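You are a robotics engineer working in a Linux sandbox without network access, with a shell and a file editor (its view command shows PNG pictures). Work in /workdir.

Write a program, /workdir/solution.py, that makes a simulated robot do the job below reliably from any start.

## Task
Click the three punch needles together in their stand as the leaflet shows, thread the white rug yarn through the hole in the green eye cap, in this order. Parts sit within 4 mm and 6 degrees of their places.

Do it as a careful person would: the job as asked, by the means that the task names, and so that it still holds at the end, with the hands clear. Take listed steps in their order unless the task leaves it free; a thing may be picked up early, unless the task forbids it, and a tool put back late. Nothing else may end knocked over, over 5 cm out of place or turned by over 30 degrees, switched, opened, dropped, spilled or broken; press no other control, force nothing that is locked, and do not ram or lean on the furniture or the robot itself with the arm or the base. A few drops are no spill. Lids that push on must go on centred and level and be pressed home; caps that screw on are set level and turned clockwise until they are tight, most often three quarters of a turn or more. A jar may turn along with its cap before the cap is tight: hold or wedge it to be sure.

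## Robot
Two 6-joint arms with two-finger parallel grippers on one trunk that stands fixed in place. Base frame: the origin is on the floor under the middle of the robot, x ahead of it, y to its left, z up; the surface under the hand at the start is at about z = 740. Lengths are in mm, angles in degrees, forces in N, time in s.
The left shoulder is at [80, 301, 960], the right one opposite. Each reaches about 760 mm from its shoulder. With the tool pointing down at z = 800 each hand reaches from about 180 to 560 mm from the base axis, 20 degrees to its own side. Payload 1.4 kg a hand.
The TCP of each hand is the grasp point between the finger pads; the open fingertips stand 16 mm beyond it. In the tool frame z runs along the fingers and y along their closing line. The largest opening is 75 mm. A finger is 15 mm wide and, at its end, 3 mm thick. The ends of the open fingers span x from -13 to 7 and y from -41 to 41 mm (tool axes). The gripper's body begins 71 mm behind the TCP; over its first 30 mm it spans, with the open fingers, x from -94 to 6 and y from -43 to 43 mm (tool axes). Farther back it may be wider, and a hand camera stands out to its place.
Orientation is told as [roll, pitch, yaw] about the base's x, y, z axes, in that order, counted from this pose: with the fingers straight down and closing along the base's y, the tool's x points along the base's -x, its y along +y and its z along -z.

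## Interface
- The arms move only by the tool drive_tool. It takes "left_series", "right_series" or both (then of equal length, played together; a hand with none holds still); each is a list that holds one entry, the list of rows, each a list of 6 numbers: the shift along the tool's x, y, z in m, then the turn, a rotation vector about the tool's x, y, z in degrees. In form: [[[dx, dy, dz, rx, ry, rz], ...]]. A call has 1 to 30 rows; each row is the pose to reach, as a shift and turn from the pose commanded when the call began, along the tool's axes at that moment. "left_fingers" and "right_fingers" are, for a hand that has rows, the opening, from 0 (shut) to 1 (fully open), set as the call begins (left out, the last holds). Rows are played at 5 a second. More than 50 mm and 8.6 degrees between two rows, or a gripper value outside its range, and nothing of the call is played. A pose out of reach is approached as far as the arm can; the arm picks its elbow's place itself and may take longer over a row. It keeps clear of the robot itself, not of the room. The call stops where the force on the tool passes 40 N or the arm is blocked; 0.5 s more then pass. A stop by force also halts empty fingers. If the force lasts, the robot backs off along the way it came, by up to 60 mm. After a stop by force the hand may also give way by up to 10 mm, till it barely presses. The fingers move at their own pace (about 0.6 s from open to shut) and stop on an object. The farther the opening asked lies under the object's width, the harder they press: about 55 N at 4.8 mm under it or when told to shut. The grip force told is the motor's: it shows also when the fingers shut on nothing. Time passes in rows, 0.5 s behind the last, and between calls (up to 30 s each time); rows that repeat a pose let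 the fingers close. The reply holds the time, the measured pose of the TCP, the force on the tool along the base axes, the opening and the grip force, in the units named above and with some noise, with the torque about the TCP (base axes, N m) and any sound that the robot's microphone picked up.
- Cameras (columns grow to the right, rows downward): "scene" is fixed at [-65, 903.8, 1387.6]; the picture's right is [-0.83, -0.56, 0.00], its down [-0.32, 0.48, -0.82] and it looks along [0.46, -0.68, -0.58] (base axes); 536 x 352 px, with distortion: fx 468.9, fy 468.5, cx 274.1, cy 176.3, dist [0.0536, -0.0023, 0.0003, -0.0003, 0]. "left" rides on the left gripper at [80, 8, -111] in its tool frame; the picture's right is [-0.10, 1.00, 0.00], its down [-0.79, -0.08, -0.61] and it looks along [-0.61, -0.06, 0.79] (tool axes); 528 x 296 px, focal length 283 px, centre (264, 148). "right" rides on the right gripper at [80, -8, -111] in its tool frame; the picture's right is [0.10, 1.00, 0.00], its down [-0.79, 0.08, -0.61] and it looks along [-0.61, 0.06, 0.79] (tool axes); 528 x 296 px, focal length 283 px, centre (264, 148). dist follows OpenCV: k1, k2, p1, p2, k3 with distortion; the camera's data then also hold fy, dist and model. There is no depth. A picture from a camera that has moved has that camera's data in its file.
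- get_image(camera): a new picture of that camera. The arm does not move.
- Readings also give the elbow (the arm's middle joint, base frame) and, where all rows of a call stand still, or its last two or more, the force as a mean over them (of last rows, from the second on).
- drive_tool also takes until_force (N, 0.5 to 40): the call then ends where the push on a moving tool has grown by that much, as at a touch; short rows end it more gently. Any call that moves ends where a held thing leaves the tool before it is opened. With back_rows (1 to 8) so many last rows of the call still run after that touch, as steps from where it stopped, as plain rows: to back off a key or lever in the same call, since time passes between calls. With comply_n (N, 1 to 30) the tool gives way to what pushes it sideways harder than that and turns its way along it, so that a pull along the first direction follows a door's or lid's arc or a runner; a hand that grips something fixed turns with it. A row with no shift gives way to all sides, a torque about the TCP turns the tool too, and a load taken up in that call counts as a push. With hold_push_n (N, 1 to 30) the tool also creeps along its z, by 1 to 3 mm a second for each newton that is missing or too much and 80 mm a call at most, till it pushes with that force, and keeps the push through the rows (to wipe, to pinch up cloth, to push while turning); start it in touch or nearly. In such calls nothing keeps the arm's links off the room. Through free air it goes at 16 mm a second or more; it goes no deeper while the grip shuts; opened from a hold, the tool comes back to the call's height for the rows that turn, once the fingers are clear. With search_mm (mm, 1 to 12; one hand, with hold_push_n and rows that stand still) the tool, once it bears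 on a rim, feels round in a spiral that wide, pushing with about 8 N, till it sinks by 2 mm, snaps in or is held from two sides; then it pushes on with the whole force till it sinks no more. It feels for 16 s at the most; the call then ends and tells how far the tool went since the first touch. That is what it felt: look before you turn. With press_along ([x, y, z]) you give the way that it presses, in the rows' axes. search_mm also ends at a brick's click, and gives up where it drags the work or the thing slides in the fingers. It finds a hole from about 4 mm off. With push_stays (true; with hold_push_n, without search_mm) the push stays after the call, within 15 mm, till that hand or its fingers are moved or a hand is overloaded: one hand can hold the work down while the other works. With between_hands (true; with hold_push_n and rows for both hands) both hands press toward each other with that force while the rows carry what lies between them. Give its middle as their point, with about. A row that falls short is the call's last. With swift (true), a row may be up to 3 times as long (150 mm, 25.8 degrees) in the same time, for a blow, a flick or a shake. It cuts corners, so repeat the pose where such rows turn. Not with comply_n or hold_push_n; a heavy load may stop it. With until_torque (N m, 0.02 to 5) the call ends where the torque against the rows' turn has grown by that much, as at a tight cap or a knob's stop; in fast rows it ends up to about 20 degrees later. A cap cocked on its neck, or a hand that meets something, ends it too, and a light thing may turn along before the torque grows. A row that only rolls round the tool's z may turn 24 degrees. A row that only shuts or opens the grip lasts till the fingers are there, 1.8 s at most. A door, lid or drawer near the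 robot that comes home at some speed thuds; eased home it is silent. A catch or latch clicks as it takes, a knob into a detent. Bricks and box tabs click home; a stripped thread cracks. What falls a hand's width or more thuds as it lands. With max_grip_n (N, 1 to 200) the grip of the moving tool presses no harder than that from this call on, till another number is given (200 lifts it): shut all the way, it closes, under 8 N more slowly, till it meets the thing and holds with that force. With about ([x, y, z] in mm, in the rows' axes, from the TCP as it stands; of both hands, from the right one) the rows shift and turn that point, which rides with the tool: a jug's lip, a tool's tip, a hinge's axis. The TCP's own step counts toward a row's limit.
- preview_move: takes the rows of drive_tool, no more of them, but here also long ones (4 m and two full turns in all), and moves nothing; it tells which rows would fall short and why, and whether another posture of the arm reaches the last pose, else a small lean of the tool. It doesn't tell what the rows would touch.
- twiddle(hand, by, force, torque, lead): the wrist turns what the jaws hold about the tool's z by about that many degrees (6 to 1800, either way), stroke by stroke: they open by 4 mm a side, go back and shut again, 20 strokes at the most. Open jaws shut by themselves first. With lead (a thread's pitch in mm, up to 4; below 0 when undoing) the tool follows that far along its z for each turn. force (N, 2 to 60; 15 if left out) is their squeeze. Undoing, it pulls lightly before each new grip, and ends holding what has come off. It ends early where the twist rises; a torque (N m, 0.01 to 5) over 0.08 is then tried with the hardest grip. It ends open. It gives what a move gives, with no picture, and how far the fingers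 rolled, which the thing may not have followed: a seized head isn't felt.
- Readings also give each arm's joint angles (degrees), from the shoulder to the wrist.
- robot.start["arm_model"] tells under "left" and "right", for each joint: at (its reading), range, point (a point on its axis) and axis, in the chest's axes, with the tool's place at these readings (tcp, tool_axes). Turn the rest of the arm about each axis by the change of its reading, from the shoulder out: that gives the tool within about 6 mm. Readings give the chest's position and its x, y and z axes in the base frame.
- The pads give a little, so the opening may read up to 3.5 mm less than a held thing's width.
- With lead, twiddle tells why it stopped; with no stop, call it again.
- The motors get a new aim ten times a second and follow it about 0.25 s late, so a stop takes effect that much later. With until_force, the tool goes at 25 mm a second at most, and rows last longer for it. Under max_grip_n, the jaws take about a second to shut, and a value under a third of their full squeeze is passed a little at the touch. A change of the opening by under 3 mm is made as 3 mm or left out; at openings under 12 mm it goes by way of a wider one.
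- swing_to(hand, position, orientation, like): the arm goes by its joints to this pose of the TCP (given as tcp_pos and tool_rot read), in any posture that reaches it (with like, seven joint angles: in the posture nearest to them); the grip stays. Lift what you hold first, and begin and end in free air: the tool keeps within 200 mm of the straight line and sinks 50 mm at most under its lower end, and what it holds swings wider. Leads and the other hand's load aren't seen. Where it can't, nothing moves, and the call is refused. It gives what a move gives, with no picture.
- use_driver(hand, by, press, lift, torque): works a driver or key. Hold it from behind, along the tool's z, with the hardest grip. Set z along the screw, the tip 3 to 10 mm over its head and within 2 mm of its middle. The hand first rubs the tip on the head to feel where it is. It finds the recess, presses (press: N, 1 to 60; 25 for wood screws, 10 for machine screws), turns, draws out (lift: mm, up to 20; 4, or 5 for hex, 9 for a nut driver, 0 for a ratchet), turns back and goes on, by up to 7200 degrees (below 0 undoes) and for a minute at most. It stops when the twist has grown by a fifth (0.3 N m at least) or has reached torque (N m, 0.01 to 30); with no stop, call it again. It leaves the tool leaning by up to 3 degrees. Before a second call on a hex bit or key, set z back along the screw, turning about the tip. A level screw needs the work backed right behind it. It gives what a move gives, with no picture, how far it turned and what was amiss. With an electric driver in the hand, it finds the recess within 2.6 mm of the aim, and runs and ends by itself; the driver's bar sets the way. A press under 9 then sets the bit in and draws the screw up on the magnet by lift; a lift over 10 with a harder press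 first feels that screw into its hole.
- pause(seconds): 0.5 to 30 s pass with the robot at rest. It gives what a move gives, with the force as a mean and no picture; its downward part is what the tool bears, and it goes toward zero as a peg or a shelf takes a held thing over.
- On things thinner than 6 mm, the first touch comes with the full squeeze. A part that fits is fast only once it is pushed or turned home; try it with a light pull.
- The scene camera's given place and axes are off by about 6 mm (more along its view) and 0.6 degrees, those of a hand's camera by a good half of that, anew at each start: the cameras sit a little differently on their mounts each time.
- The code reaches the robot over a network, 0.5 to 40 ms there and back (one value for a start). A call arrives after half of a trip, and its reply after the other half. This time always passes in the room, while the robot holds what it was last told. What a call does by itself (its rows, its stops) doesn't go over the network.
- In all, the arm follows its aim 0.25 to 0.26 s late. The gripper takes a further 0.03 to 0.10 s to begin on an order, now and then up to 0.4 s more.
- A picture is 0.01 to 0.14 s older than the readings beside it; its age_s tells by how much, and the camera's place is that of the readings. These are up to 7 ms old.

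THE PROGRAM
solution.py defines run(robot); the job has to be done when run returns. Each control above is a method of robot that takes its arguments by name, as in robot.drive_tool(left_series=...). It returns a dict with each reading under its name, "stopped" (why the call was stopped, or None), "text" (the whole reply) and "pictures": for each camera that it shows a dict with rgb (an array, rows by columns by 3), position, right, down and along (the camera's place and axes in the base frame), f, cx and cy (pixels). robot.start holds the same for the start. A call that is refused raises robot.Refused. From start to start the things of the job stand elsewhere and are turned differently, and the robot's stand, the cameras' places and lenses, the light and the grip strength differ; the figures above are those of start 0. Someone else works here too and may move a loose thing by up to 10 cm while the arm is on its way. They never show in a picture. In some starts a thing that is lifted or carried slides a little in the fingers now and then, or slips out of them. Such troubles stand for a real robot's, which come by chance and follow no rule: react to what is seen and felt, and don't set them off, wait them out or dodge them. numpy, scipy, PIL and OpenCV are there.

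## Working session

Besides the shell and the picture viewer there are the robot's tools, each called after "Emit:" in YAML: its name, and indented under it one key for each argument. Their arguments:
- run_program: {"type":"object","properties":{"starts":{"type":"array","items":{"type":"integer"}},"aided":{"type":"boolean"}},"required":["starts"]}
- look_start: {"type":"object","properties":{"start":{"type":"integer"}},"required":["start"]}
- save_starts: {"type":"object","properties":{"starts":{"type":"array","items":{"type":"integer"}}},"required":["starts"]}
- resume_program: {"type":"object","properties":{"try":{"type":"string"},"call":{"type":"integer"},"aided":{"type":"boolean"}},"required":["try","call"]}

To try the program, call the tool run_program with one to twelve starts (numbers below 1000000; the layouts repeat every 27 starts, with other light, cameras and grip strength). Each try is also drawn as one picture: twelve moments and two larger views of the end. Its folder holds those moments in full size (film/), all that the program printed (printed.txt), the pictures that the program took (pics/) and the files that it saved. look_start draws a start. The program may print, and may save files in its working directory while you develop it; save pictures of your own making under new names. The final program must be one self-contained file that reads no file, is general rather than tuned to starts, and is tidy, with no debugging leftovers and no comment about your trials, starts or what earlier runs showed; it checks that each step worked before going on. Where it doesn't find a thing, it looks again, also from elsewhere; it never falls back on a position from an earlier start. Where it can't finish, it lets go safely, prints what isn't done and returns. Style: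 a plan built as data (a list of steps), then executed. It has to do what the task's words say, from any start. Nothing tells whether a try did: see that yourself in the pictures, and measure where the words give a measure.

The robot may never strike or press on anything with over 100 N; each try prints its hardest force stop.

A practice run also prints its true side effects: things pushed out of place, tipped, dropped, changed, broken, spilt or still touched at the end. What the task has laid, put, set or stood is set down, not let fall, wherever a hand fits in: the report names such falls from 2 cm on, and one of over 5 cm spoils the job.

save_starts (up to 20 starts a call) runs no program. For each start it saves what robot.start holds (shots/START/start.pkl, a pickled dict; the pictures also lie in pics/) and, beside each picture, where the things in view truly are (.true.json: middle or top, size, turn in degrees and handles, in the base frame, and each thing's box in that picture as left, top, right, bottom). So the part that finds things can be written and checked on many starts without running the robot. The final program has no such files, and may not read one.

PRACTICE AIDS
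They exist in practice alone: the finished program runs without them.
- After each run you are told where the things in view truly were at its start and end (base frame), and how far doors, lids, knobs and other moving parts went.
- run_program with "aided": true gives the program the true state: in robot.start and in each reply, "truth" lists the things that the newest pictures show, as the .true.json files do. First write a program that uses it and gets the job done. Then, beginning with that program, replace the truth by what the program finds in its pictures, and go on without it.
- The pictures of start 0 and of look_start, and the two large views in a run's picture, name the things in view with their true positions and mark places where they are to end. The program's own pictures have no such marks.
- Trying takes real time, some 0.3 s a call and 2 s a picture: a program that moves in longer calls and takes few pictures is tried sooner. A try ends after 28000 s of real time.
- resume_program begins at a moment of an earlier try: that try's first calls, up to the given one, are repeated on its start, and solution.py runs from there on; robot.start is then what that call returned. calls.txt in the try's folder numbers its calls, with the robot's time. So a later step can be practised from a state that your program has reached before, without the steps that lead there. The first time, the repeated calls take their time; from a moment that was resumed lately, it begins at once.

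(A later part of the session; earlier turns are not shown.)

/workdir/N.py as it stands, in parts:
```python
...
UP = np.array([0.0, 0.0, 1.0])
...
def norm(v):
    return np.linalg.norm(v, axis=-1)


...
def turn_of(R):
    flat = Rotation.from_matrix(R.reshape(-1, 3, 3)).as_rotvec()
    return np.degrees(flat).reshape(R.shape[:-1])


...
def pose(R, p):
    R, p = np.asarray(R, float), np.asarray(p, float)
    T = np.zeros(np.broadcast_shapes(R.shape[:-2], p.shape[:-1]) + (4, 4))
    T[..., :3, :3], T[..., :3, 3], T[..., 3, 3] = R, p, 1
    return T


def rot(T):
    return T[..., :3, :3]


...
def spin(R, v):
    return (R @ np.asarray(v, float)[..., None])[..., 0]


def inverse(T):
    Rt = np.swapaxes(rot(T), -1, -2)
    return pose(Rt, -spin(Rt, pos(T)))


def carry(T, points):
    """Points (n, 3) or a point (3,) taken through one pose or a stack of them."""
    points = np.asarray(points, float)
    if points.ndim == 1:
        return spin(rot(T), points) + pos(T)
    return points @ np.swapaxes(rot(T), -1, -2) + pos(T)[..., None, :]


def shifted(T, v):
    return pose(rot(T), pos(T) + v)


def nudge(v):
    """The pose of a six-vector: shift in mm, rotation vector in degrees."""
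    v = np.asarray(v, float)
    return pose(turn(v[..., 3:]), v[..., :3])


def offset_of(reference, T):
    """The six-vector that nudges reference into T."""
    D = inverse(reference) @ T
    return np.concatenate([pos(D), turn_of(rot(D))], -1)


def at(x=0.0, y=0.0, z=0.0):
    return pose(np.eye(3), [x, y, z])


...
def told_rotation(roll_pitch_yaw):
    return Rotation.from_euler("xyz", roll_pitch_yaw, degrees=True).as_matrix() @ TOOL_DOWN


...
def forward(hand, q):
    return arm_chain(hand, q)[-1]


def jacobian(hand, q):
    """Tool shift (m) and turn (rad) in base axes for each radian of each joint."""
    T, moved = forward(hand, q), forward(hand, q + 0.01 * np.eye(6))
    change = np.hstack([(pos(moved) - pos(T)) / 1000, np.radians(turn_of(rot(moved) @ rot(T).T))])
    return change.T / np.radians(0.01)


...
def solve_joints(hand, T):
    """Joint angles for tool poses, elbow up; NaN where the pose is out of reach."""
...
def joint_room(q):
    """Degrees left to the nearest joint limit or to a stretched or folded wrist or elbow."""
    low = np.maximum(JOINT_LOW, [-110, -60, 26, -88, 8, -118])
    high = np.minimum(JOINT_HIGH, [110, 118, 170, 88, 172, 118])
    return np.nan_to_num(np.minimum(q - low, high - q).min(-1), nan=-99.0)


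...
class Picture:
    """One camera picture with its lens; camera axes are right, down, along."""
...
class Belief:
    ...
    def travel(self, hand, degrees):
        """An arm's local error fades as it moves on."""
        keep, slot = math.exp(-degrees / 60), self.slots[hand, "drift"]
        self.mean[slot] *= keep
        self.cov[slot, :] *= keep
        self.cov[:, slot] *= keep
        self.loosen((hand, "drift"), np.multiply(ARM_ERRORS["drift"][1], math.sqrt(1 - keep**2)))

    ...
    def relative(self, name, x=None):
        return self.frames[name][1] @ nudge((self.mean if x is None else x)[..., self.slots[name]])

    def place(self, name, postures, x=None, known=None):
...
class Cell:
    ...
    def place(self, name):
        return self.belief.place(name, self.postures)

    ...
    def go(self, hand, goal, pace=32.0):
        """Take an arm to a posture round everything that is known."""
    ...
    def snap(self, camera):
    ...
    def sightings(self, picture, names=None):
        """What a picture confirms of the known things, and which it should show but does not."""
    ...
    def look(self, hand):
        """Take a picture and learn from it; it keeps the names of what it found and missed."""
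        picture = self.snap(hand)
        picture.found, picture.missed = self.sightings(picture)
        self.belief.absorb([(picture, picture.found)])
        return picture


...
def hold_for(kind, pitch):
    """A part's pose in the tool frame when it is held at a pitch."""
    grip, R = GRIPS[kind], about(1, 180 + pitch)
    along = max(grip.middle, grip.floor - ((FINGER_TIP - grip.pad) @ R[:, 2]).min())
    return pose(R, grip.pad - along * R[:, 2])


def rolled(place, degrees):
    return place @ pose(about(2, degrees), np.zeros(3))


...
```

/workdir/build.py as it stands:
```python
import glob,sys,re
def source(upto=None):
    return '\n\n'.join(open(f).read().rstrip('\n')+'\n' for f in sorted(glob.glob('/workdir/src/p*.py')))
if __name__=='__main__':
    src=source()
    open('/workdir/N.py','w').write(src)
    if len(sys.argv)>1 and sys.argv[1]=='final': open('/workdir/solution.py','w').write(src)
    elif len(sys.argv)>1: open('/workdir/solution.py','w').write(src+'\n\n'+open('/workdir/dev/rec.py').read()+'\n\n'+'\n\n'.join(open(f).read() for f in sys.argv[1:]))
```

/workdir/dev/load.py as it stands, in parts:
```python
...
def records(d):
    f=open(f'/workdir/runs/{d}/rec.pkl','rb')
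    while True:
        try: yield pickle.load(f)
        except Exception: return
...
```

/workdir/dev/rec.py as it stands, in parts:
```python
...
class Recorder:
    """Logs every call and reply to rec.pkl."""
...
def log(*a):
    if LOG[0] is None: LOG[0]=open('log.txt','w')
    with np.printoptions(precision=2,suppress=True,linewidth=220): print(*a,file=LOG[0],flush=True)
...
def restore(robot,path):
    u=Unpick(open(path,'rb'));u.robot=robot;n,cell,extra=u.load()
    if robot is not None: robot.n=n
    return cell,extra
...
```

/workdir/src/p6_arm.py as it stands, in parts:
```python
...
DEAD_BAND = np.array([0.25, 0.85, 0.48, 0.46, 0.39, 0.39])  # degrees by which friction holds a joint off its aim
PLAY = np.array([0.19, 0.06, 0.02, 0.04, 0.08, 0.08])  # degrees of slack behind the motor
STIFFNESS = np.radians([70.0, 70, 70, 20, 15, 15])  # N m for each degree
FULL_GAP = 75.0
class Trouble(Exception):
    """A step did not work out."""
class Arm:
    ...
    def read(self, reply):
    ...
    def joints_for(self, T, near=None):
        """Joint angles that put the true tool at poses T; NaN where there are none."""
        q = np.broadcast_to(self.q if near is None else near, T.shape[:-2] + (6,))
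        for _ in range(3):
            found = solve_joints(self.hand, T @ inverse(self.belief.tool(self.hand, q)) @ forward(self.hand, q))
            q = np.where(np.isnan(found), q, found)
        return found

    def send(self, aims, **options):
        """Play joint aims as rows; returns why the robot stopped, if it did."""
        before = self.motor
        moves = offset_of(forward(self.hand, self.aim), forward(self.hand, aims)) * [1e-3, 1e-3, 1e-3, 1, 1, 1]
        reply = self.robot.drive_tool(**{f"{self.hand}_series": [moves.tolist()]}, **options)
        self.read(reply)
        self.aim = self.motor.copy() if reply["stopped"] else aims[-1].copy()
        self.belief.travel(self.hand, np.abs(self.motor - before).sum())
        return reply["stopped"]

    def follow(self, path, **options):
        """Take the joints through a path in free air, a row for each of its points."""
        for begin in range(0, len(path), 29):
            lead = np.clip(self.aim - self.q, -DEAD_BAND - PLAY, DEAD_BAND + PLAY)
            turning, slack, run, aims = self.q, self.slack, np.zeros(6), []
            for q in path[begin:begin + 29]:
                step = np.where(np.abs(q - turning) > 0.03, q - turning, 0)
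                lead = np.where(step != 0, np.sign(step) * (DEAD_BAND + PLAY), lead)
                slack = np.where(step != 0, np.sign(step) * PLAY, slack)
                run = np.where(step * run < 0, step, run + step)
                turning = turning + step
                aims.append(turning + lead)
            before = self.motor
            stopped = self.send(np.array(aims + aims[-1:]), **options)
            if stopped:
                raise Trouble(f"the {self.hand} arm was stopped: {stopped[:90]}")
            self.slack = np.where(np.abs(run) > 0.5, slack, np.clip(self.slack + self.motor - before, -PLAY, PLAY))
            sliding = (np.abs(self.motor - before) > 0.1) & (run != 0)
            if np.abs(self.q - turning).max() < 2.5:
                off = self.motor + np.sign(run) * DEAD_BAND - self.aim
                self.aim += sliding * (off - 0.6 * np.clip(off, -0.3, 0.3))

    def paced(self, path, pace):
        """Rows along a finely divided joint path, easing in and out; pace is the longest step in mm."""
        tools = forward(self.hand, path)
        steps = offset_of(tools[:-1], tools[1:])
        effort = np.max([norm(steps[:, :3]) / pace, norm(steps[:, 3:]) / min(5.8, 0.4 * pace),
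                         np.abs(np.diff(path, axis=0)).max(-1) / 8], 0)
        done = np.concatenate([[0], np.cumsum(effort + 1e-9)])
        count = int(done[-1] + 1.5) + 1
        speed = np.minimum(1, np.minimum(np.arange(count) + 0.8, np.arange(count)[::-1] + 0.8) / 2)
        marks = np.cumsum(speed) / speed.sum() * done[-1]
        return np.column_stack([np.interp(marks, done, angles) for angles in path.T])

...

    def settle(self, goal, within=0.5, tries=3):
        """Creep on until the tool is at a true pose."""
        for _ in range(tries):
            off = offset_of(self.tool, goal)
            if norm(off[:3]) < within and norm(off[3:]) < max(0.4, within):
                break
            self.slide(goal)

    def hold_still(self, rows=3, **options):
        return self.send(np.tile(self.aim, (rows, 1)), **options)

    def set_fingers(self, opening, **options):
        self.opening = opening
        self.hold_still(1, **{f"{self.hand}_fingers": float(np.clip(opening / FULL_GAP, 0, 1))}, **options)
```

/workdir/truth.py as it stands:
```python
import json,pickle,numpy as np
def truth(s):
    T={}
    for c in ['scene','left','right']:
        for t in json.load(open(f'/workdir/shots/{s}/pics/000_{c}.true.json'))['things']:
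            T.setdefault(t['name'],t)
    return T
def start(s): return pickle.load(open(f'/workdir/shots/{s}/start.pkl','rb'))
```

```bash
cd /workdir && head -42 runs/015_start0/log.txt | cut -c1-200; grep -E "bias|anchor" runs/015_start0/log.txt | tail -8| cut -c1-220
```

```text
anchor 2.3 step [0. 0. 0. 0. 0. 0.] moved [ 0.1   0.06 -0.03  0.07  0.    0.  ] cmd-meas [ 0.3   0.65 -0.57 -0.59 -0.27  0.2 ] []
    1 [0.2  0.61 0.46 0.45 0.44 0.3 ]
    -1 [-0.11 -1.18 -0.13 -0.96 -0.34 -0.09]
    1 [ 0.5   0.93 -0.03  0.72  0.35  0.51]
    -1 [-0.33 -0.59 -1.13 -0.33 -0.7  -0.31]
  bias [ 0.07 -0.06 -0.21 -0.03 -0.06  0.1 ] band [0.28 0.83 0.42 0.62 0.46 0.3 ]
      creep [ 0.03  0.05 -0.07  0.02  0.01  0.03] [-0.16 -0.44 -0.86 -0.15 -0.5  -0.14]
      creep [ 0.08 -0.01  0.02 -0.11 -0.01 -0.02] [-0.04 -0.24 -0.68  0.16 -0.29  0.08]
      creep [ 0.07  0.1  -0.08  0.08 -0.11 -0.03] [ 0.09 -0.14 -0.41  0.28  0.01  0.31]
      creep [ 0.12 -0.03  0.02  0.01  0.11  0.02] [ 0.17  0.09 -0.23  0.48  0.11  0.49]
      creep [ 0.17  0.04  0.2   0.16 -0.04  0.55] [ 0.2   0.26 -0.22  0.52  0.34  0.14]
      creep [ 0.12 -0.04  0.03  0.    0.21  0.02] [ 0.28  0.5  -0.06  0.71  0.34  0.32]
      creep [ 0.17  0.15  0.02  0.53  0.01 -0.03] [0.3  0.55 0.12 0.39 0.52 0.55]
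      creep [0.21 0.18 0.06 0.45 0.14 0.49] [0.29 0.57 0.26 0.14 0.58 0.26]
      creep [ 0.24 -0.01  0.12 -0.02  0.31  0.04] [0.25 0.79 0.34 0.36 0.47 0.41]
      creep [0.17 0.33 0.38 0.29 0.   0.36] [0.27 0.65 0.16 0.27 0.67 0.25]
      creep [ 0.21 -0.    0.22 -0.02  0.3   0.01] [0.26 0.86 0.14 0.49 0.56 0.44]
      creep [0.24 0.21 0.27 0.22 0.4  0.43] [0.23 0.85 0.07 0.48 0.37 0.22]
      creep [-0.01  0.14  0.08  0.08 -0.1  -0.01] [0.43 0.91 0.19 0.6  0.67 0.43]
      creep [0.43 0.35 0.11 0.24 0.45 0.23] [0.2  0.76 0.28 0.56 0.42 0.4 ]
Traceback (most recent call last):
  File "solution.py", line 1685, in run
    anchor(q0);mid=[]
    ~~~~~~^^^^
  File "solution.py", line 1679, in anchor
    r=robot.swing_to(hand='left',position=pos(T).tolist(),orientation=rpy.tolist(),like=np.insert(q,2,0).tolist());b=arm.motor;t=r['time'];arm.read(r)
  File "solution.py", line 1639, in call
    r=getattr(self._r,name)(**kw);self.n+=1;self.last=r
Refused: it found no way there; nothing moved

anchor 2.3 step [0. 0. 0. 0. 0. 0.] moved [ 0.1   0.06 -0.03  0.07  0.    0.  ] cmd-meas [ 0.3   0.65 -0.57 -0.59 -0.27  0.2 ] []
  bias [ 0.07 -0.06 -0.21 -0.03 -0.06  0.1 ] band [0.28 0.83 0.42 0.62 0.46 0.3 ]
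    anchor(q0);mid=[]
  File "solution.py", line 1679, in anchor
```

```bash
cd /workdir && cat > /tmp/a.py <<'E'
import sys;sys.path.insert(0,'/workdir/dev')
from load import *
hand='left'
def told(r): return pose(told_rotation(r[hand+'_tool_rot']),r[hand+'_tcp_pos'])
for d,hi in (('013_start0',111),('015_start0',99),('010_start1',999)):
    R=list(records(d));cmd=told(R[0][2]);E=[];Tq=[]
    for i,(n,kw,r) in enumerate(R[:hi]):
        if n=='swing_to': cmd=pose(told_rotation(kw['orientation']),kw['position'])
        if n=='drive_tool' and hand+'_series' in kw:
            m=np.array(kw[hand+'_series'][0])*[1e3,1e3,1e3,1,1,1];cmd=cmd@nudge(m[-1])
            q=solve_joints(hand,told(r));F=np.concatenate([r.get('left_mean force') or r['left_ft_force'],r['left_ft_torque']])
            E.append(solve_joints(hand,cmd)-q);Tq.append(-jacobian(hand,q).T@F)
    E=np.array(E);Tq=np.array(Tq);print(d,len(E))
    for j in range(6):
        k,b=np.polyfit(E[:,j],Tq[:,j],1);print(j+1,'K Nm/deg %.3f  Nm/rad %.1f off %.2f res %.2f'%(k,np.degrees(k),b,np.std(Tq[:,j]-k*E[:,j]-b)),'range',E[:,j].min().round(1),E[:,j].max().round(1))
E
python3 /tmp/a.py; tail -3 runs/015_start0/calls.txt | cut -c1-300
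```

```text
013_start0 76
1 K Nm/deg 1.253  Nm/rad 71.8 off -0.12 res 0.45 range -1.6 0.6
2 K Nm/deg 1.038  Nm/rad 59.5 off 0.09 res 0.67 range -1.3 4.8
3 K Nm/deg 0.965  Nm/rad 55.3 off -0.06 res 0.40 range -0.8 1.0
4 K Nm/deg 0.094  Nm/rad 5.4 off -0.04 res 0.35 range -3.1 0.9
5 K Nm/deg 0.194  Nm/rad 11.1 off -0.12 res 0.30 range -7.8 0.8
6 K Nm/deg 0.071  Nm/rad 4.1 off -0.03 res 0.09 range -1.6 0.6
015_start0 21
1 K Nm/deg 0.051  Nm/rad 2.9 off 0.09 res 0.19 range -0.3 7.7
2 K Nm/deg 0.324  Nm/rad 18.6 off -0.07 res 0.37 range -1.2 3.3
3 K Nm/deg 0.102  Nm/rad 5.8 off -0.04 res 0.73 range -1.1 5.3
4 K Nm/deg -0.006  Nm/rad -0.3 off -0.07 res 0.44 range -15.0 0.7
5 K Nm/deg -0.017  Nm/rad -1.0 off -0.04 res 0.08 range -0.7 13.9
6 K Nm/deg 0.001  Nm/rad 0.0 off 0.03 res 0.05 range -30.3 0.5
010_start1 266
1 K Nm/deg 0.674  Nm/rad 38.6 off -0.00 res 0.17 range -0.4 0.4
2 K Nm/deg 0.352  Nm/rad 20.2 off -0.03 res 0.44 range -1.4 1.1
3 K Nm/deg 1.116  Nm/rad 64.0 off 0.11 res 0.47 range -1.2 0.8
4 K Nm/deg -0.307  Nm/rad -17.6 off -0.06 res 0.44 range -1.3 1.0
5 K Nm/deg -0.034  Nm/rad -1.9 off -0.01 res 0.09 range -0.9 0.6
6 K Nm/deg 0.090  Nm/rad 5.2 off -0.01 res 0.06 range -0.6 0.7
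20 17.8 s drive_tool
21 23.9 s drive_tool
22 24.6 s drive_tool
```

```bash
cd /workdir && cat > /tmp/a.py <<'E'
import sys;sys.path.insert(0,'/workdir/dev')
from load import *
R=list(records('015_start0'))
for n,kw,r in R[-2:]: print(n,np.round(kw['left_series'][0][-1],2),r['stopped'],[l for l in r['text'].split('\n') if not any(l.startswith(p) for p in ('right_','chest','left joints','right joints'))])
hand='left'
def told(r): return pose(told_rotation(r[hand+'_tool_rot']),r[hand+'_tcp_pos'])
R=list(records('008_start0'));cmd=told(R[0][2]);E=[];Tq=[]
for i,(n,kw,r) in enumerate(R):
    if n=='drive_tool' and hand+'_series' in kw:
        m=np.array(kw[hand+'_series'][0])*[1e3,1e3,1e3,1,1,1];cmd=cmd@nudge(m[-1])
        if r['stopped'] or len(kw)>2 and 'hold_push_n' in kw: print(i,'stop');break
        q=solve_joints(hand,told(r));F=np.concatenate([r.get('left_mean force') or r['left_ft_force'],r['left_ft_torque']])
        print(i,solve_joints(hand,cmd)-q,-jacobian(hand,q).T@F)
E
python3 /tmp/a.py
```

```text
drive_tool [ -0.1   -0.03   0.03 -43.56   1.89  92.8 ] None ['time: 23.9', 'left_tcp_pos: [509.9, 190.8, 920.5]', 'left_tool_rot: [37.5, 25.6, -92.0]', 'left_ft_force: [0.6, -0.1, 1.9]', 'left_ft_torque: [-0.02, 0.15, 0.05]', 'left_finger_gap: 74.9', 'left_grasp_force: 0.0', 'left_joint angles: [30.4, 26.7, 0.0, 102.7, 23.0, 126.2, -79.6]', 'left_elbow: [179.9, 230.0, 1195.9]', 'left hand out of reach, approached as far as the arm can: row 28 (row 28: the arm would meet the other arm; short by 5.0 mm and 3.0 degrees)']
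drive_tool [-0.03  0.03 -0.02 -7.4   9.59 26.69] None ['time: 24.6', 'left_tcp_pos: [510.0, 191.0, 920.6]', 'left_tool_rot: [37.4, 25.6, -92.1]', 'left_ft_force: [0.3, 0.8, 1.5]', 'left_ft_torque: [-0.03, 0.03, 0.02]', 'left_finger_gap: 74.9', 'left_grasp_force: 0.0', 'left_joint angles: [30.3, 26.7, 0.0, 102.7, 23.0, 126.2, -79.7]', 'left_elbow: [179.9, 230.0, 1195.9]', 'left hand out of reach, approached as far as the arm can: row 1 (row 1: the arm would meet the other arm; short by 5.0 mm and 3.0 degrees)']Traceback (most recent call last):
  File "/tmp/a.py", line 7, in <module>
    R=list(records('008_start0'));cmd=told(R[0][2]);E=[];Tq=[]
  File "/workdir/dev/load.py", line 6, in records
    f=open(f'/workdir/runs/{d}/rec.pkl','rb')
FileNotFoundError: [Errno 2] No such file or directory: '/workdir/runs/008_start0/rec.pkl'
```

```bash
cd /workdir && python3 - <<'E'
s=open('src/p6_arm.py').read()
a=s.index('    def send(');b=s.index('    def paced(')
s=s[:a]+'''    def send(self, aims, **options):
        """Play joint aims as rows."""
        before = self.motor
        moves = offset_of(forward(self.hand, self.aim), forward(self.hand, aims)) * [1e-3, 1e-3, 1e-3, 1, 1, 1]
        reply = self.robot.drive_tool(**{f"{self.hand}_series": [moves.tolist()]}, **options)
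        self.read(reply)
        self.slack = np.clip(self.slack + self.motor - before, -PLAY, PLAY)
        self.belief.travel(self.hand, np.abs(self.motor - before).sum())
        self.aim = aims[-1].copy()
        if reply["stopped"] or "out of reach" in self.text:
            self.aim = self.motor.copy()
            raise Trouble(f"the {self.hand} arm stopped short: {(reply['stopped'] or 'out of reach')[:90]}")

    def follow(self, path, free=True, **options):
        """Take the joints through a path, a row for each of its points; free says that it ends in free air."""
        for begin in range(0, len(path), 29):
            lead = np.clip(self.aim - self.q, -DEAD_BAND - PLAY, DEAD_BAND + PLAY)
            turning, run, aims = self.q, np.zeros(6), []
            for q in path[begin:begin + 29]:
                step = np.where(np.abs(q - turning) > 0.03, q - turning, 0)
                lead = np.where(step != 0, np.sign(step) * (DEAD_BAND + PLAY), lead)
                run = np.where(step * run < 0, step, run + step)
                turning = turning + step
                aims.append(turning + lead)
            self.send(np.array(aims + aims[-1:]), **options)
            self.slack = np.where(np.abs(run) > 0.6, np.sign(run) * PLAY, self.slack)
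            if free and norm(self.force) < 8:
                off = self.motor + (np.abs(run) > 0.6) * np.sign(run) * DEAD_BAND - self.aim
                usual = np.where(np.abs(run) > 0.6, 0.3, DEAD_BAND + 0.3)
                self.aim += off - np.clip(off, -usual, usual)

'''+s[b:]
a=s.index('    def settle(');b=s.index('    def hold_still(')
s=s[:a]+'''    def miss(self, goal, point):
        """The shift of a point of the tool and the turn, in base axes, that are still missing to a true pose."""
        return np.concatenate([carry(goal, point) - carry(self.tool, point), turn_of(rot(goal) @ rot(self.tool).T)])

    def rates(self, point):
        """Shift of a point of the tool (mm) and turn (degrees) in base axes for a degree of each joint."""
        J = jacobian(self.hand, self.q)
        lever = spin(rot(self.tool), point)
        return np.vstack([np.radians(1000 * J[:3] + np.cross(J[3:].T, lever).T), J[3:]])

    def creep(self, goal, point=(0, 0, 0)):
        """One short step toward a true pose, by as few joints as will do, since each one that moves adds scatter."""
        weights = np.array([1, 1, 0.6, 0.7, 0.7, 0.5])
        J, miss = self.rates(point) * weights[:, None], self.miss(goal, point) * weights
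        used = np.array(list(itertools.product((0, 1), repeat=6)))
        steps = np.linalg.pinv(J * used[:, None]) @ miss * used
        step = steps[np.argmin(norm(steps @ J.T - miss) ** 2 + used @ (SCATTER * norm(J.T)) ** 2)]
        way, lead = np.sign(step), self.aim - self.motor
        lead = np.where(way * lead > 0.6 * DEAD_BAND, lead, way * DEAD_BAND)
        self.send(np.where(step != 0, self.q + step + way * PLAY + lead, self.aim)[None])

    def settle(self, goal, point=(0, 0, 0), within=0.6, tries=6):
        """Creep on until a point of the tool is where a true pose has it."""
        for _ in range(tries):
            if norm(self.miss(goal, point) * [1, 1, 0.6, 0.4, 0.4, 0.3]) < within:
                break
            self.creep(goal, point)

    def lean(self, force, goal, point):
        """One step toward pressing straight down with a force at a point of the tool, which keeps the goal's attitude."""
        J = self.rates(point)
        torque = np.degrees(J[:3].T @ np.clip(self.force - force * UP, -5, 5)) / 1000
        upright = np.linalg.solve(J, self.miss(goal, point) * [0, 0, 0, 0.5, 0.5, 0.5])
        aims = np.linspace(self.aim, self.aim + 0.7 * torque / STIFFNESS + upright, 4)
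        self.send(aims[[1, 2, 3, 3, 3, 3]])

'''+s[b:]
s=s.replace("STIFFNESS = np.radians([70.0, 70, 70, 20, 15, 15])","SCATTER = 0.12  # degrees by which a short step of a joint misses\nSTIFFNESS = np.radians([75.0, 75, 75, 15, 11, 11])")
s=s.replace("        return self.send(np.tile(self.aim, (rows, 1)), **options)","        self.send(np.tile(self.aim, (rows, 1)), **options)")
open('src/p6_arm.py','w').write(s)
E
cat > dev/fine3.py <<'E'
def run(robot):
    robot=Recorder(robot);cell,_=restore(robot,'/workdir/runs/013_start0/ck_survey.pkl');rng=np.random.default_rng(1);arm=cell.arms['left'];out=[]
    try:
      arm.set_fingers(20)
      for pitch,roll in ((-52,130),(-60,200),(10,200),(-55,250)):
        T=rolled(cell.place('stand')@at(0,8,70),roll)@inverse(hold_for('handle',pitch));q=arm.joints_for(T);log(pitch,roll,q)
        if not joint_room(q)>3: continue
        cell.go('left',q);cell.look('left')
        for k in range(16):
            G=shifted(T,rng.normal(size=3)*1.5);n=robot.n;b=arm.miss(G,(0,0,0));arm.settle(G);m=arm.miss(G,(0,0,0));n=robot.n-n
            p=cell.snap('left');f,_=cell.sightings(p,['stand'])
            if f:
                s=f['stand'];d=np.linalg.solve(s.root,s.aim);rel=s.relative@nudge(d)
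                out.append((pitch,arm.motor.copy(),arm.aim.copy(),arm.slack.copy(),rel,s.root))
                tip=inverse(cell.belief.mounts['left'])[:3,3]
                log(n,'miss',m,'seen-believed',carry(inverse(rel),tip)-carry(inverse(cell.place('stand'))@p.place,tip),np.sign(arm.aim-arm.motor))
      pickle.dump((out,cell.belief.mounts['left'],cell.place('stand')),open('fine.pkl','wb'))
    except Exception: log(traceback.format_exc())
E
python3 build.py dev/fine3.py
```

```text
(no output)
```

Emit:
resume_program:
  try: "013_start0"
  call: 36
  aided: true

```text
start 0: the program ran to its end; ended at 218 s after 197 calls; force stops 0; side effects: none; picture: runs/016_start0/film.png
truly, at the start (base frame, mm): needle stand middle [514.0, 172.0, 763.0], turned 98.0 degrees; red needle point middle [482.0, 600.0, 748.0], turned 48.0 degrees; blue needle point middle [371.0, 197.0, 748.0], turned 162.0 degrees; green needle point middle [413.0, 464.0, 748.0], turned -56.0 degrees; red needle handle middle [436.0, 133.0, 753.0], turned -32.0 degrees; red eye cap middle [311.0, 30.0, 753.0], turned -177.0 degrees; blue needle handle middle [297.0, 190.0, 753.0], turned -122.0 degrees; blue eye cap middle [423.0, 223.0, 753.0], turned -4.0 degrees; green needle handle middle [354.0, 250.0, 753.0], turned 129.0 degrees; green eye cap middle [253.0, 440.0, 753.0], turned 20.0 degrees; white rug yarn middle [523.0, -133.0, 743.0]; point block middle [481.0, 405.0, 760.0], turned -90.0 degrees; handle rest middle [431.0, -50.0, 750.0], turned -90.0 degrees; needle leaflet middle [709.0, 259.0, 873.0], turned -94.0 degrees; rug wool skein middle [610.0, -134.0, 775.0], turned -60.0 degrees
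truly, at the end (base frame, mm): needle stand middle [514.0, 172.0, 763.0], turned 98.0 degrees; red needle point middle [482.0, 600.0, 748.0], turned 48.0 degrees; blue needle point middle [371.0, 197.0, 748.0], turned 162.0 degrees; green needle point middle [413.0, 464.0, 748.0], turned -56.0 degrees; red needle handle middle [436.0, 133.0, 753.0], turned -32.0 degrees; red eye cap middle [311.0, 30.0, 753.0], turned -177.0 degrees; blue needle handle middle [297.0, 190.0, 753.0], turned -122.0 degrees; blue eye cap middle [423.0, 223.0, 753.0], turned -4.0 degrees; green needle handle middle [354.0, 250.0, 753.0], turned 129.0 degrees; green eye cap middle [253.0, 440.0, 753.0], turned 20.0 degrees; white rug yarn middle [523.0, -133.0, 743.0]; needle leaflet middle [709.0, 259.0, 873.0], turned -94.0 degrees; point block middle [481.0, 405.0, 760.0], turned -90.0 degrees; handle rest middle [431.0, -50.0, 750.0], turned -90.0 degrees; rug wool skein middle [610.0, -134.0, 775.0], turned -60.0 degrees
```

```bash
cd /workdir && cat runs/016*/log.txt | cut -c1-200
```

```text
-52 130 [ 37.92  41.99  97.4   32.18 141.47 -98.12]
6 miss [-0.33  0.92 -1.39 -0.2   0.66  0.15] seen-believed [ 0.47 -0.06  0.31] [ 1. -1. -1.  1.  1.  1.]
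6 miss [ 0.27 -0.25  0.6  -0.07 -0.08 -0.28] seen-believed [0.6  0.57 0.15] [ 1.  1. -1.  1.  1.  1.]
5 miss [-0.44  0.14  0.12 -0.06  0.32 -0.1 ] seen-believed [ 0.31  0.4  -0.36] [ 1. -1. -1.  1. -1.  1.]
2 miss [-0.24  0.45  0.43 -0.01  0.02  0.41] seen-believed [ 0.06 -0.23  0.43] [ 1. -1. -1.  1. -1.  1.]
2 miss [ 0.07  0.04 -0.07  0.43 -0.68  0.14] seen-believed [-0.16  0.21 -0.8 ] [ 1. -1. -1. -1. -1. -1.]
6 miss [-1.07  1.15  0.38 -0.2   0.75  0.33] seen-believed [0.54 0.36 0.59] [ 1.  1. -1.  1. -1.  1.]
6 miss [-0.28 -0.12  0.2   0.33 -0.25 -0.06] seen-believed [ 0.18 -0.2   0.24] [ 1. -1.  1.  1.  1.  1.]
6 miss [ 0.25  0.35 -0.28 -0.72  0.71 -0.3 ] seen-believed [ 0.11  0.63 -0.74] [ 1. -1. -1.  1.  1.  1.]
6 miss [ 0.41  0.04  1.17 -0.66  0.38 -0.01] seen-believed [ 0.6  -0.15  0.02] [ 1. -1. -1. -1.  1.  1.]
4 miss [ 0.12 -0.39  0.64 -0.04 -0.49  0.1 ] seen-believed [ 0.52  0.32 -0.39] [-1. -1. -1.  1. -1.  1.]
2 miss [-0.06  0.18  0.2  -0.23  0.11  0.98] seen-believed [ 0.6  -0.04  1.41] [-1.  1. -1.  1.  1. -1.]
6 miss [ 0.7  -0.82  2.68  0.19 -0.65  0.34] seen-believed [ 0.73 -0.02  0.17] [-1. -1. -1. -1.  1. -1.]
6 miss [-0.81  0.98 -2.08 -0.37  1.14  0.31] seen-believed [0.47 0.23 0.44] [ 1. -1. -1.  1.  1. -1.]
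6 miss [-1.64  0.6  -1.24  1.09 -0.42  0.91] seen-believed [0.65 0.56 0.3 ] [-1.  1. -1.  1. -1. -1.]
4 miss [-0.1   0.26 -0.36  0.07 -0.12  0.49] seen-believed [ 0.34 -0.04  0.49] [ 1.  1. -1. -1.  1. -1.]
6 miss [-0.56  0.98  0.54 -0.61  0.92  0.06] seen-believed [0.49 0.06 0.38] [ 1.  1. -1. -1. -1.  1.]
-60 200 [ 28.92    nan    nan    nan 118.14 -19.38]
10 200 [ 17.77  43.98  68.28  57.69  82.72 -45.17]
3 miss [-0.38 -0.04  0.03  0.4  -0.04  0.38] seen-believed [-0.11  0.42 -0.26] [-1. -1. -1.  1. -1. -1.]
4 miss [ 0.21 -0.43 -0.2   0.56 -0.26 -0.7 ] seen-believed [ 0.29 -0.06 -0.16] [-1. -1. -1. -1.  1.  1.]
6 miss [-1.5   0.13 -0.89  1.65  0.39  0.15] seen-believed [ 0.67  0.75 -0.02] [-1.  1. -1. -1. -1.  1.]
5 miss [-0.2   0.23  0.79  0.1  -0.09  0.11] seen-believed [-0.15 -0.36 -0.06] [ 1. -1. -1. -1.  1. -1.]
6 miss [ 1.    0.24 -0.31 -0.84  0.31 -0.18] seen-believed [-0.07  0.32  0.09] [ 1.  1. -1.  1.  1.  1.]
6 miss [ 2.05 -0.49  1.37 -1.1  -0.14 -0.03] seen-believed [-0.07 -0.15  0.18] [ 1. -1. -1. -1.  1.  1.]
2 miss [-0.39  0.26  0.31  0.28  0.48  0.7 ] seen-believed [-0.07 -0.1   0.11] [-1. -1. -1. -1. -1. -1.]
2 miss [-0.05  0.43  0.51  0.43  0.43  0.2 ] seen-believed [ 0.28  0.29 -0.49] [-1. -1. -1.  1. -1.  1.]
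6 miss [ 0.32 -0.17  3.17  0.6  -0.53  0.87] seen-believed [-0.08  0.33 -0.15] [-1. -1. -1. -1. -1. -1.]
6 miss [-3.5   1.01 -0.14  1.29  0.58 -0.14] seen-believed [ 0.55  0.81 -0.5 ] [-1.  1.  1. -1.  1.  1.]
6 miss [ 0.25  1.66  0.8   0.79 -0.85 -0.91] seen-believed [ 0.01 -0.16 -0.64] [ 1. -1. -1. -1. -1.  1.]
6 miss [-0.06 -0.09  0.67  0.3  -0.76  0.12] seen-believed [0.36 0.3  0.01] [ 1. -1.  1. -1.  1.  1.]
6 miss [ 1.56 -0.64  2.29 -1.11 -0.4  -0.15] seen-believed [ 0.39  0.23 -0.08] [ 1. -1. -1. -1.  1. -1.]
4 miss [ 0.26  0.25 -0.21 -0.63  0.03  0.44] seen-believed [0.19 0.39 0.11] [ 1. -1. -1. -1.  1. -1.]
6 miss [-0.29  0.18 -0.34 -0.9  -0.   -0.67] seen-believed [0.35 0.19 0.12] [ 1.  1.  1. -1.  1.  1.]
6 miss [ 1.13 -0.11  1.42 -1.24 -0.51  0.18] seen-believed [0.32 0.15 0.27] [ 1.  1.  1. -1.  1. -1.]
-55 250 [15.55   nan   nan   nan 87.14  0.67]
```

```bash
cd /workdir && cat > /tmp/a.py <<'E'
import sys;sys.path.insert(0,'/workdir/dev')
from load import *
import plot
hand='left'
def told(r): return pose(told_rotation(r[hand+'_tool_rot']),r[hand+'_tcp_pos'])
R0=list(records('013_start0'))[:37];R=R0+list(records('016_start0'))[1:];cmd=told(R[0][2]);rows=[];prev=None
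for i,(n,kw,r) in enumerate(R):
    if n=='drive_tool' and hand+'_series' in kw:
        m=np.array(kw[hand+'_series'][0])*[1e3,1e3,1e3,1,1,1];cmd=cmd@nudge(m[-1])
        a,q=solve_joints(hand,cmd),solve_joints(hand,told(r))
        if prev is not None and len(m)==1 and i>40: rows.append((prev[0]-prev[1],a-prev[1],q-prev[1],a-q))
        prev=a,q
X=np.array(rows);print(X.shape)
im=np.full((800,1500,3),255,np.uint8)
for j in range(6):
    ox,oy=250+500*(j%3),200+400*(j//3)
    for g in np.arange(-1.5,1.6,.5):
        cv2.line(im,(int(ox+g*150),oy-190),(int(ox+g*150),oy+190),(220,220,220) if g else (0,0,0));cv2.line(im,(ox-240,int(oy-g*150)),(ox+240,int(oy-g*150)),(220,220,220) if g else (0,0,0)) if abs(g)<1.3 else 0
    for l0,l1,d,l2 in X[:,:,j]:
        c=(150,150,150) if abs(l1-l0)<.01 else (255,0,0) if l0*l1>0 else (0,0,255)
        cv2.circle(im,(int(ox+l1*150),int(oy-d*150)),3,c,-1)
cv2.imwrite('/workdir/v/m.png',im)
E
python3 /tmp/a.py
```

```text
(159, 4, 6)
```

View /workdir/v/m.png

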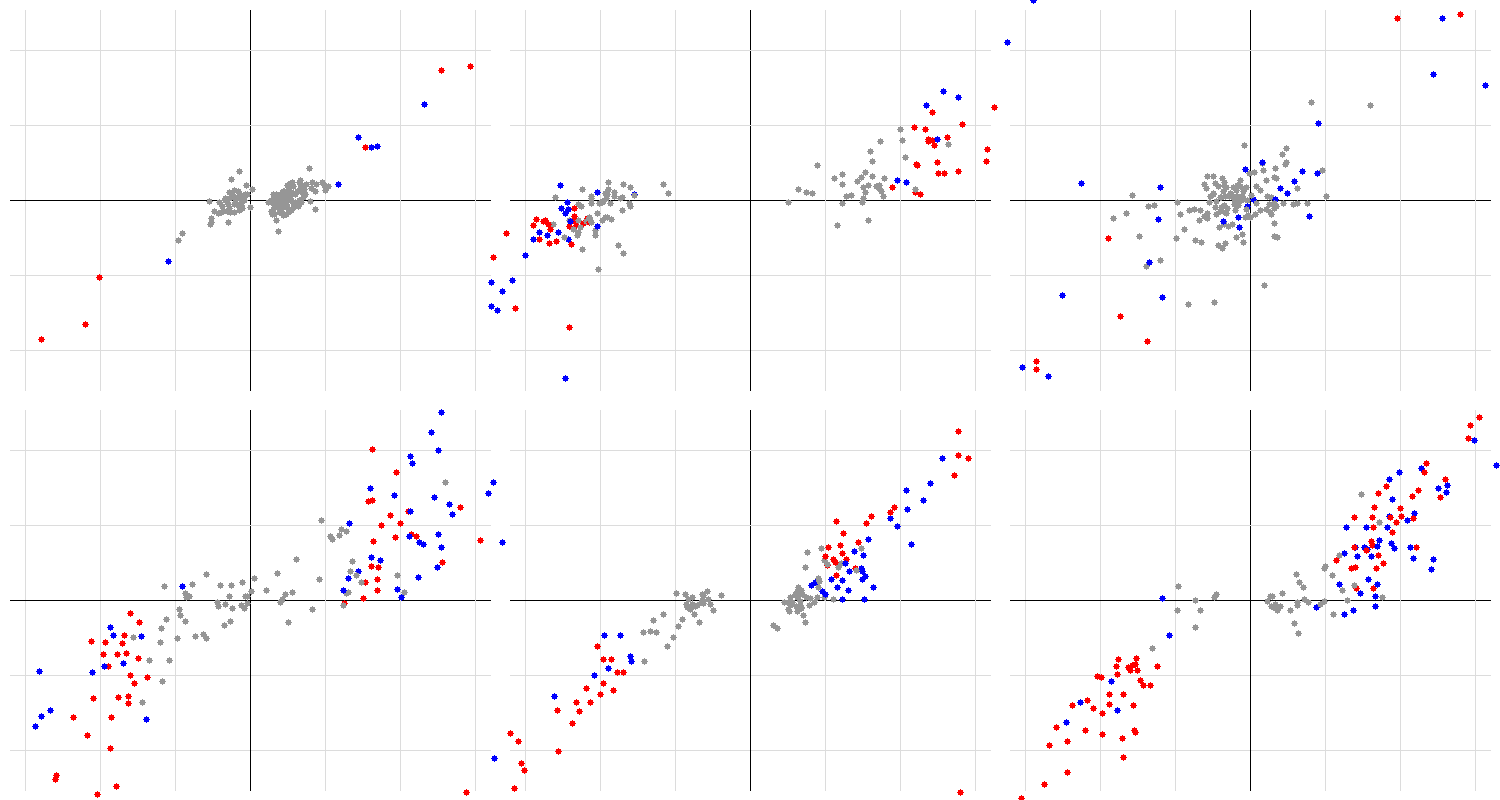

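```bash
cd /workdir && cat > /tmp/a.py <<'E'
import sys;sys.path.insert(0,'/workdir/dev')
from load import *
hand='left'
def told(r): return pose(told_rotation(r[hand+'_tool_rot']),r[hand+'_tcp_pos'])
R0=list(records('013_start0'))[:37];R=R0+list(records('016_start0'))[1:];cmd=told(R[0][2]);rows=[];prev=None
for i,(n,kw,r) in enumerate(R):
    if n=='drive_tool' and hand+'_series' in kw:
        m=np.array(kw[hand+'_series'][0])*[1e3,1e3,1e3,1,1,1];cmd=cmd@nudge(m[-1])
        a,q,j=solve_joints(hand,cmd),solve_joints(hand,told(r)),np.delete(r['left_joint angles'],2)
        if 150<i<185: print(i,'daim',a-prev[0],'dq',q-prev[1],'dj',j-prev[2],'lead',a-j,r['time'])
        prev=a,q,j
    elif n=='get_image' and 150<i<185:
        d=r['pictures']['left'];P=Picture(d,'left');M=inverse(told(R[0][2]))@Picture(R[0][2]['pictures']['left'],'left').told;print('    pic',solve_joints(hand,P.told@inverse(M))-prev[1])
E
python3 /tmp/a.py
```

```text
151 daim [-0.    0.   -0.    0.24  0.   -0.  ] dq [ 0.04  0.08 -0.04  0.68 -0.   -0.18] dj [ 0.   0.1 -0.1  0.8  0.  -0.1] lead [-0.09  0.79 -0.61  0.5  -0.35 -0.26] 167.9
152 daim [ 0.   -0.    0.   -1.49 -0.    0.87] dq [-0.07  0.1  -0.4  -0.44  0.03  0.35] dj [-0.1  0.1 -0.3 -0.5  0.   0.3] lead [ 0.01  0.69 -0.31 -0.49 -0.35  0.31] 168.6
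    pic [ 0.06 -0.01  0.02  0.12 -0.08  0.01]
154 daim [1.28 0.35 0.   1.47 2.26 0.51] dq [0.87 0.12 0.02 0.85 1.59 0.35] dj [ 0.9  0.1 -0.1  0.9  1.6  0.3] lead [ 0.4   0.95 -0.21  0.08  0.31  0.52] 169.5
155 daim [ 0.    0.25  0.   -0.98 -1.45  0.  ] dq [ 0.12  0.63 -0.3  -0.29 -0.74  0.22] dj [ 0.1  0.7 -0.4 -0.3 -0.7  0.2] lead [ 0.3   0.5   0.19 -0.59 -0.44  0.32] 170.3
156 daim [-0.01 -1.74 -0.01  0.01  1.36  0.53] dq [-0.01 -0.3   0.25 -0.13  0.62  0.29] dj [ 0.  -0.3  0.3 -0.1  0.5  0.4] lead [ 0.29 -0.93 -0.12 -0.49  0.41  0.45] 171.0
157 daim [-0.   -0.12 -0.    0.   -0.   -1.31] dq [ 0.03  0.05 -0.04  0.05  0.06 -0.47] dj [ 0.   0.   0.   0.   0.2 -0.6] lead [ 0.29 -1.06 -0.12 -0.49  0.21 -0.26] 171.7
158 daim [-0.   -0.17 -0.    0.   -0.    0.  ] dq [ 0.01 -0.09  0.02 -0.07 -0.02 -0.07] dj [ 0.   0.  -0.1  0.   0.   0.1] lead [ 0.29 -1.23 -0.02 -0.48  0.21 -0.36] 172.4
    pic [ 0.06 -0.03  0.01  0.13  0.01  0.09]
160 daim [ 0.   -0.    0.   -0.    0.98  1.08] dq [ 0.02 -0.22 -0.29  0.02  0.94  0.55] dj [ 0.1 -0.3  0.  -0.2  0.8  0.5] lead [ 0.19 -0.93 -0.02 -0.29  0.39  0.22] 173.2
161 daim [ 0.   -0.    1.1   0.    0.   -1.45] dq [-0.03 -0.13  0.84 -0.15 -0.04 -0.7 ] dj [-0.1 -0.1  0.7  0.   0.  -0.7] lead [ 0.29 -0.83  0.38 -0.29  0.39 -0.53] 173.9
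162 daim [ 0.   -0.    0.   -0.16 -0.    1.18] dq [ 0.09  0.08 -0.02  0.09  0.31  0.55] dj [0.1 0.  0.  0.1 0.3 0.5] lead [ 0.19 -0.83  0.38 -0.55  0.09  0.15] 174.6
163 daim [ 0.    0.   -0.    0.   -1.16 -1.67] dq [ 0.02 -0.3   0.65 -0.41 -0.59 -1.32] dj [ 0.  -0.3  0.6 -0.4 -0.6 -1.3] lead [ 0.19 -0.53 -0.22 -0.15 -0.47 -0.22] 175.3
164 daim [ 0.   -0.    0.   -0.8   1.14  1.74] dq [ 0.04  0.1  -0.68 -0.18  0.27  1.22] dj [ 0.1  0.  -0.5 -0.3  0.3  1.2] lead [ 0.09 -0.53  0.28 -0.64  0.38  0.31] 176.2
165 daim [ 0.01  1.81  0.01  1.59  0.29 -0.01] dq [-0.02  0.03  0.51  0.14  0.19  0.17] dj [0.  0.2 0.3 0.3 0.2 0.2] lead [ 0.1   1.08 -0.01  0.65  0.47  0.11] 176.9
    pic [ 0.08 -0.04 -0.03  0.18 -0.01  0.11]
167 daim [ 0.   -0.    0.   -0.    0.14  0.  ] dq [-0.08  0.07 -0.23  0.16  0.    0.02] dj [-0.1  0.   0.   0.   0.   0. ] lead [ 0.2   1.08 -0.01  0.65  0.61  0.11] 177.6
168 daim [-0.    0.   -0.    0.26  0.   -1.1 ] dq [ 0.04  0.28  0.14  0.28  0.24 -0.76] dj [ 0.   0.3  0.   0.3  0.3 -0.7] lead [ 0.2   0.78 -0.01  0.61  0.31 -0.29] 178.3
169 daim [-0.01 -2.13 -0.01  0.01 -1.35  0.  ] dq [-0.14 -0.14  0.01  0.42 -0.55  0.04] dj [-0.2 -0.1  0.   0.5 -0.7 -0.1] lead [ 0.39 -1.24 -0.02  0.12 -0.34 -0.19] 179.1
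170 daim [-0.    0.   -0.96 -0.    1.    1.11] dq [ 0.06 -0.25 -0.25  0.06  0.17  0.21] dj [ 0.1 -0.3 -0.2  0.   0.2  0.3] lead [ 0.29 -0.94 -0.79  0.12  0.46  0.62] 179.9
171 daim [ 0.   -0.    0.   -0.97  0.23  0.33] dq [ 0.06 -0.14 -0.45 -0.79  0.24  0.34] dj [ 0.1 -0.1 -0.6 -0.7  0.3  0.3] lead [ 0.19 -0.84 -0.19 -0.16  0.39  0.65] 180.6
172 daim [ 0.   -0.    1.65  0.    0.   -0.  ] dq [ 0.04 -0.07  1.23  0.02 -0.03  0.07] dj [0.  0.  1.3 0.  0.  0.1] lead [ 0.19 -0.84  0.16 -0.16  0.39  0.55] 181.3
    pic [ 0.02  0.02  0.03  0.07 -0.03  0.05]
174 daim [-1.26  0.   -0.   -1.18 -2.24 -1.57] dq [-0.83  0.03  0.21 -0.74 -1.38 -0.51] dj [-0.8  0.   0.1 -0.7 -1.4 -0.5] lead [-0.27 -0.84  0.06 -0.63 -0.45 -0.52] 182.1
175 daim [-0.    0.   -0.57 -0.   -0.   -0.71] dq [-0.01 -0.04 -0.13 -0.28 -0.03 -0.82] dj [ 0.  -0.1  0.1 -0.4  0.  -0.8] lead [-0.27 -0.74 -0.61 -0.23 -0.45 -0.44] 182.8
    pic [ 0.09 -0.14  0.19  0.07  0.02  0.05]
177 daim [-0.   -0.26 -0.    0.    1.33  1.38] dq [-0.12 -0.18 -0.02 -0.23  0.58  0.51] dj [-0.1 -0.1 -0.2 -0.1  0.6  0.5] lead [-0.17 -0.9  -0.41 -0.13  0.28  0.45] 183.5
178 daim [-0.    0.   -0.    1.02 -1.42  0.28] dq [ 0.01  0.1  -0.1   0.56 -0.68  0.04] dj [ 0.   0.   0.   0.5 -0.8  0. ] lead [-0.17 -0.9  -0.41  0.39 -0.34  0.72] 184.3
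    pic [ 0.05 -0.08  0.14  0.05 -0.09  0.05]
180 daim [-0.   -0.27 -0.    0.25 -0.   -0.  ] dq [ 0.   -0.02 -0.06  0.07  0.02  0.1 ] dj [0.  0.  0.  0.  0.  0.1] lead [-0.17 -1.17 -0.41  0.64 -0.34  0.62] 185.0
181 daim [-0.    0.   -0.    0.31  0.    0.35] dq [-0.08 -0.14  0.11  0.26 -0.06  0.38] dj [-0.1 -0.1  0.   0.4  0.   0.4] lead [-0.07 -1.07 -0.41  0.55 -0.34  0.57] 185.8
182 daim [ 0.    0.   -0.    0.   -0.53 -1.33] dq [ 0.19 -0.13 -0.69  0.47 -0.23 -0.43] dj [ 0.2 -0.1 -0.7  0.4 -0.3 -0.5] lead [-0.27 -0.97  0.29  0.15 -0.56 -0.26] 186.6
183 daim [0.01 2.23 0.01 0.52 0.   1.04] dq [-0.15  0.18  0.12  0.51 -0.22  0.22] dj [-0.2  0.1  0.1  0.5 -0.1  0.3] lead [-0.06  1.15  0.2   0.17 -0.46  0.48] 187.3
184 daim [ 0.    0.27  0.   -0.99 -0.   -1.58] dq [-0.03  0.68 -0.04 -0.24  0.01 -0.87] dj [ 0.   0.7  0.  -0.3 -0.1 -0.9] lead [-0.06  0.72  0.2  -0.52 -0.36 -0.2 ] 188.0
```

```bash
cd /workdir && cat > dev/fine4.py <<'E'
def run(robot):
    robot=Recorder(robot);cell,_=restore(robot,'/workdir/runs/013_start0/ck_survey.pkl');rng=np.random.default_rng(1);arm=cell.arms['left'];out=[]
    Z=(0,0,0)
    def creep(goal,rows,sparse,gain=1,band=1,tail=0):
        weights = np.array([1, 1, 0.6, 0.7, 0.7, 0.5])
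        J, miss = arm.rates(Z) * weights[:, None], arm.miss(goal, Z) * weights
        if sparse:
            used = np.array(list(itertools.product((0, 1), repeat=6)))
            steps = np.linalg.pinv(J * used[:, None]) @ miss * used
            step = steps[np.argmin(norm(steps @ J.T - miss) ** 2 + used @ (SCATTER * norm(J.T)) ** 2)]
        else:
            step=np.linalg.solve(J.T@J+np.eye(6)*.5,J.T@miss);step[np.abs(step)<.04]=0
        way, lead = np.sign(step), arm.aim - arm.motor
        lead = np.where(way * lead > 0.6 * DEAD_BAND, lead, way * DEAD_BAND*band)
        a=np.where(step != 0, arm.q + gain*step + way * PLAY + lead, arm.aim)
        A=np.linspace(arm.aim,a,rows+1)[1:]
        arm.send(np.vstack([A]+[A[-1:]]*tail))
    def dither(goal,first):
        step=arm.joints_for(goal)-arm.q
        c=arm.q+step if first else arm.aim+.7*step
        arm.send(np.array([c+a*DEAD_BAND for a in (1.6,1.6,-1.4,-1.4,1.2,1.2,-1.05,-1.05,.9,.9,-.75,-.75,.5,0)]))
    S={'r1':lambda G,k:creep(G,1,1),'r5':lambda G,k:creep(G,5,1),'r5d':lambda G,k:creep(G,5,0),'r5dg':lambda G,k:creep(G,5,0,.7,.8),'r10g':lambda G,k:creep(G,10,1,.8,.85,2),'dith':lambda G,k:dither(G,k==0)}
    try:
      for pitch,roll in ((-52,130),(10,200)):
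        T=rolled(cell.place('stand')@at(0,8,70),roll)@inverse(hold_for('handle',pitch));q=arm.joints_for(T)
        cell.go('left',q)
        for name,f in S.items():
            E=[]
            for k in range(10):
                G=shifted(T,rng.normal(size=3)*1.5);e=[]
                for j in range(4): f(G,j);e.append(arm.miss(G,Z))
                E.append(e)
            E=np.array(E);log(pitch,name,'lateral rms',np.sqrt((E[...,:2]**2).sum(-1).mean(0)),'z',np.sqrt((E[...,2]**2).mean(0)),'rot',np.sqrt((E[...,3:]**2).sum(-1).mean(0)))
    except Exception: log(traceback.format_exc())
E
python3 build.py dev/fine4.py
```

```text
(no output)
```

Emit:
resume_program:
  try: "013_start0"
  call: 36
  aided: true

```text
start 0: the program ran to its end; ended at 1026 s after 483 calls; force stops 0; side effects: none; picture: runs/017_start0/film.png
truly, at the start (base frame, mm): needle stand middle [514.0, 172.0, 763.0], turned 98.0 degrees; red needle point middle [482.0, 600.0, 748.0], turned 48.0 degrees; blue needle point middle [371.0, 197.0, 748.0], turned 162.0 degrees; green needle point middle [413.0, 464.0, 748.0], turned -56.0 degrees; red needle handle middle [436.0, 133.0, 753.0], turned -32.0 degrees; red eye cap middle [311.0, 30.0, 753.0], turned -177.0 degrees; blue needle handle middle [297.0, 190.0, 753.0], turned -122.0 degrees; blue eye cap middle [423.0, 223.0, 753.0], turned -4.0 degrees; green needle handle middle [354.0, 250.0, 753.0], turned 129.0 degrees; green eye cap middle [253.0, 440.0, 753.0], turned 20.0 degrees; white rug yarn middle [523.0, -133.0, 743.0]; point block middle [481.0, 405.0, 760.0], turned -90.0 degrees; handle rest middle [431.0, -50.0, 750.0], turned -90.0 degrees; needle leaflet middle [709.0, 259.0, 873.0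], turned -94.0 degrees; rug wool skein middle [610.0, -134.0, 775.0], turned -60.0 degrees
truly, at the end (base frame, mm): needle stand middle [514.0, 172.0, 763.0], turned 98.0 degrees; red needle point middle [482.0, 600.0, 748.0], turned 48.0 degrees; blue needle point middle [371.0, 197.0, 748.0], turned 162.0 degrees; green needle point middle [413.0, 464.0, 748.0], turned -56.0 degrees; red needle handle middle [436.0, 133.0, 753.0], turned -32.0 degrees; red eye cap middle [311.0, 30.0, 753.0], turned -177.0 degrees; blue needle handle middle [297.0, 190.0, 753.0], turned -122.0 degrees; blue eye cap middle [423.0, 223.0, 753.0], turned -4.0 degrees; green needle handle middle [354.0, 250.0, 753.0], turned 129.0 degrees; green eye cap middle [253.0, 440.0, 753.0], turned 20.0 degrees; white rug yarn middle [523.0, -133.0, 743.0]; needle leaflet middle [709.0, 259.0, 873.0], turned -94.0 degrees; point block middle [481.0, 405.0, 760.0], turned -90.0 degrees; handle rest middle [431.0, -50.0, 750.0], turned -90.0 degrees; rug wool skein middle [610.0, -134.0, 775.0], turned -60.0 degrees
```

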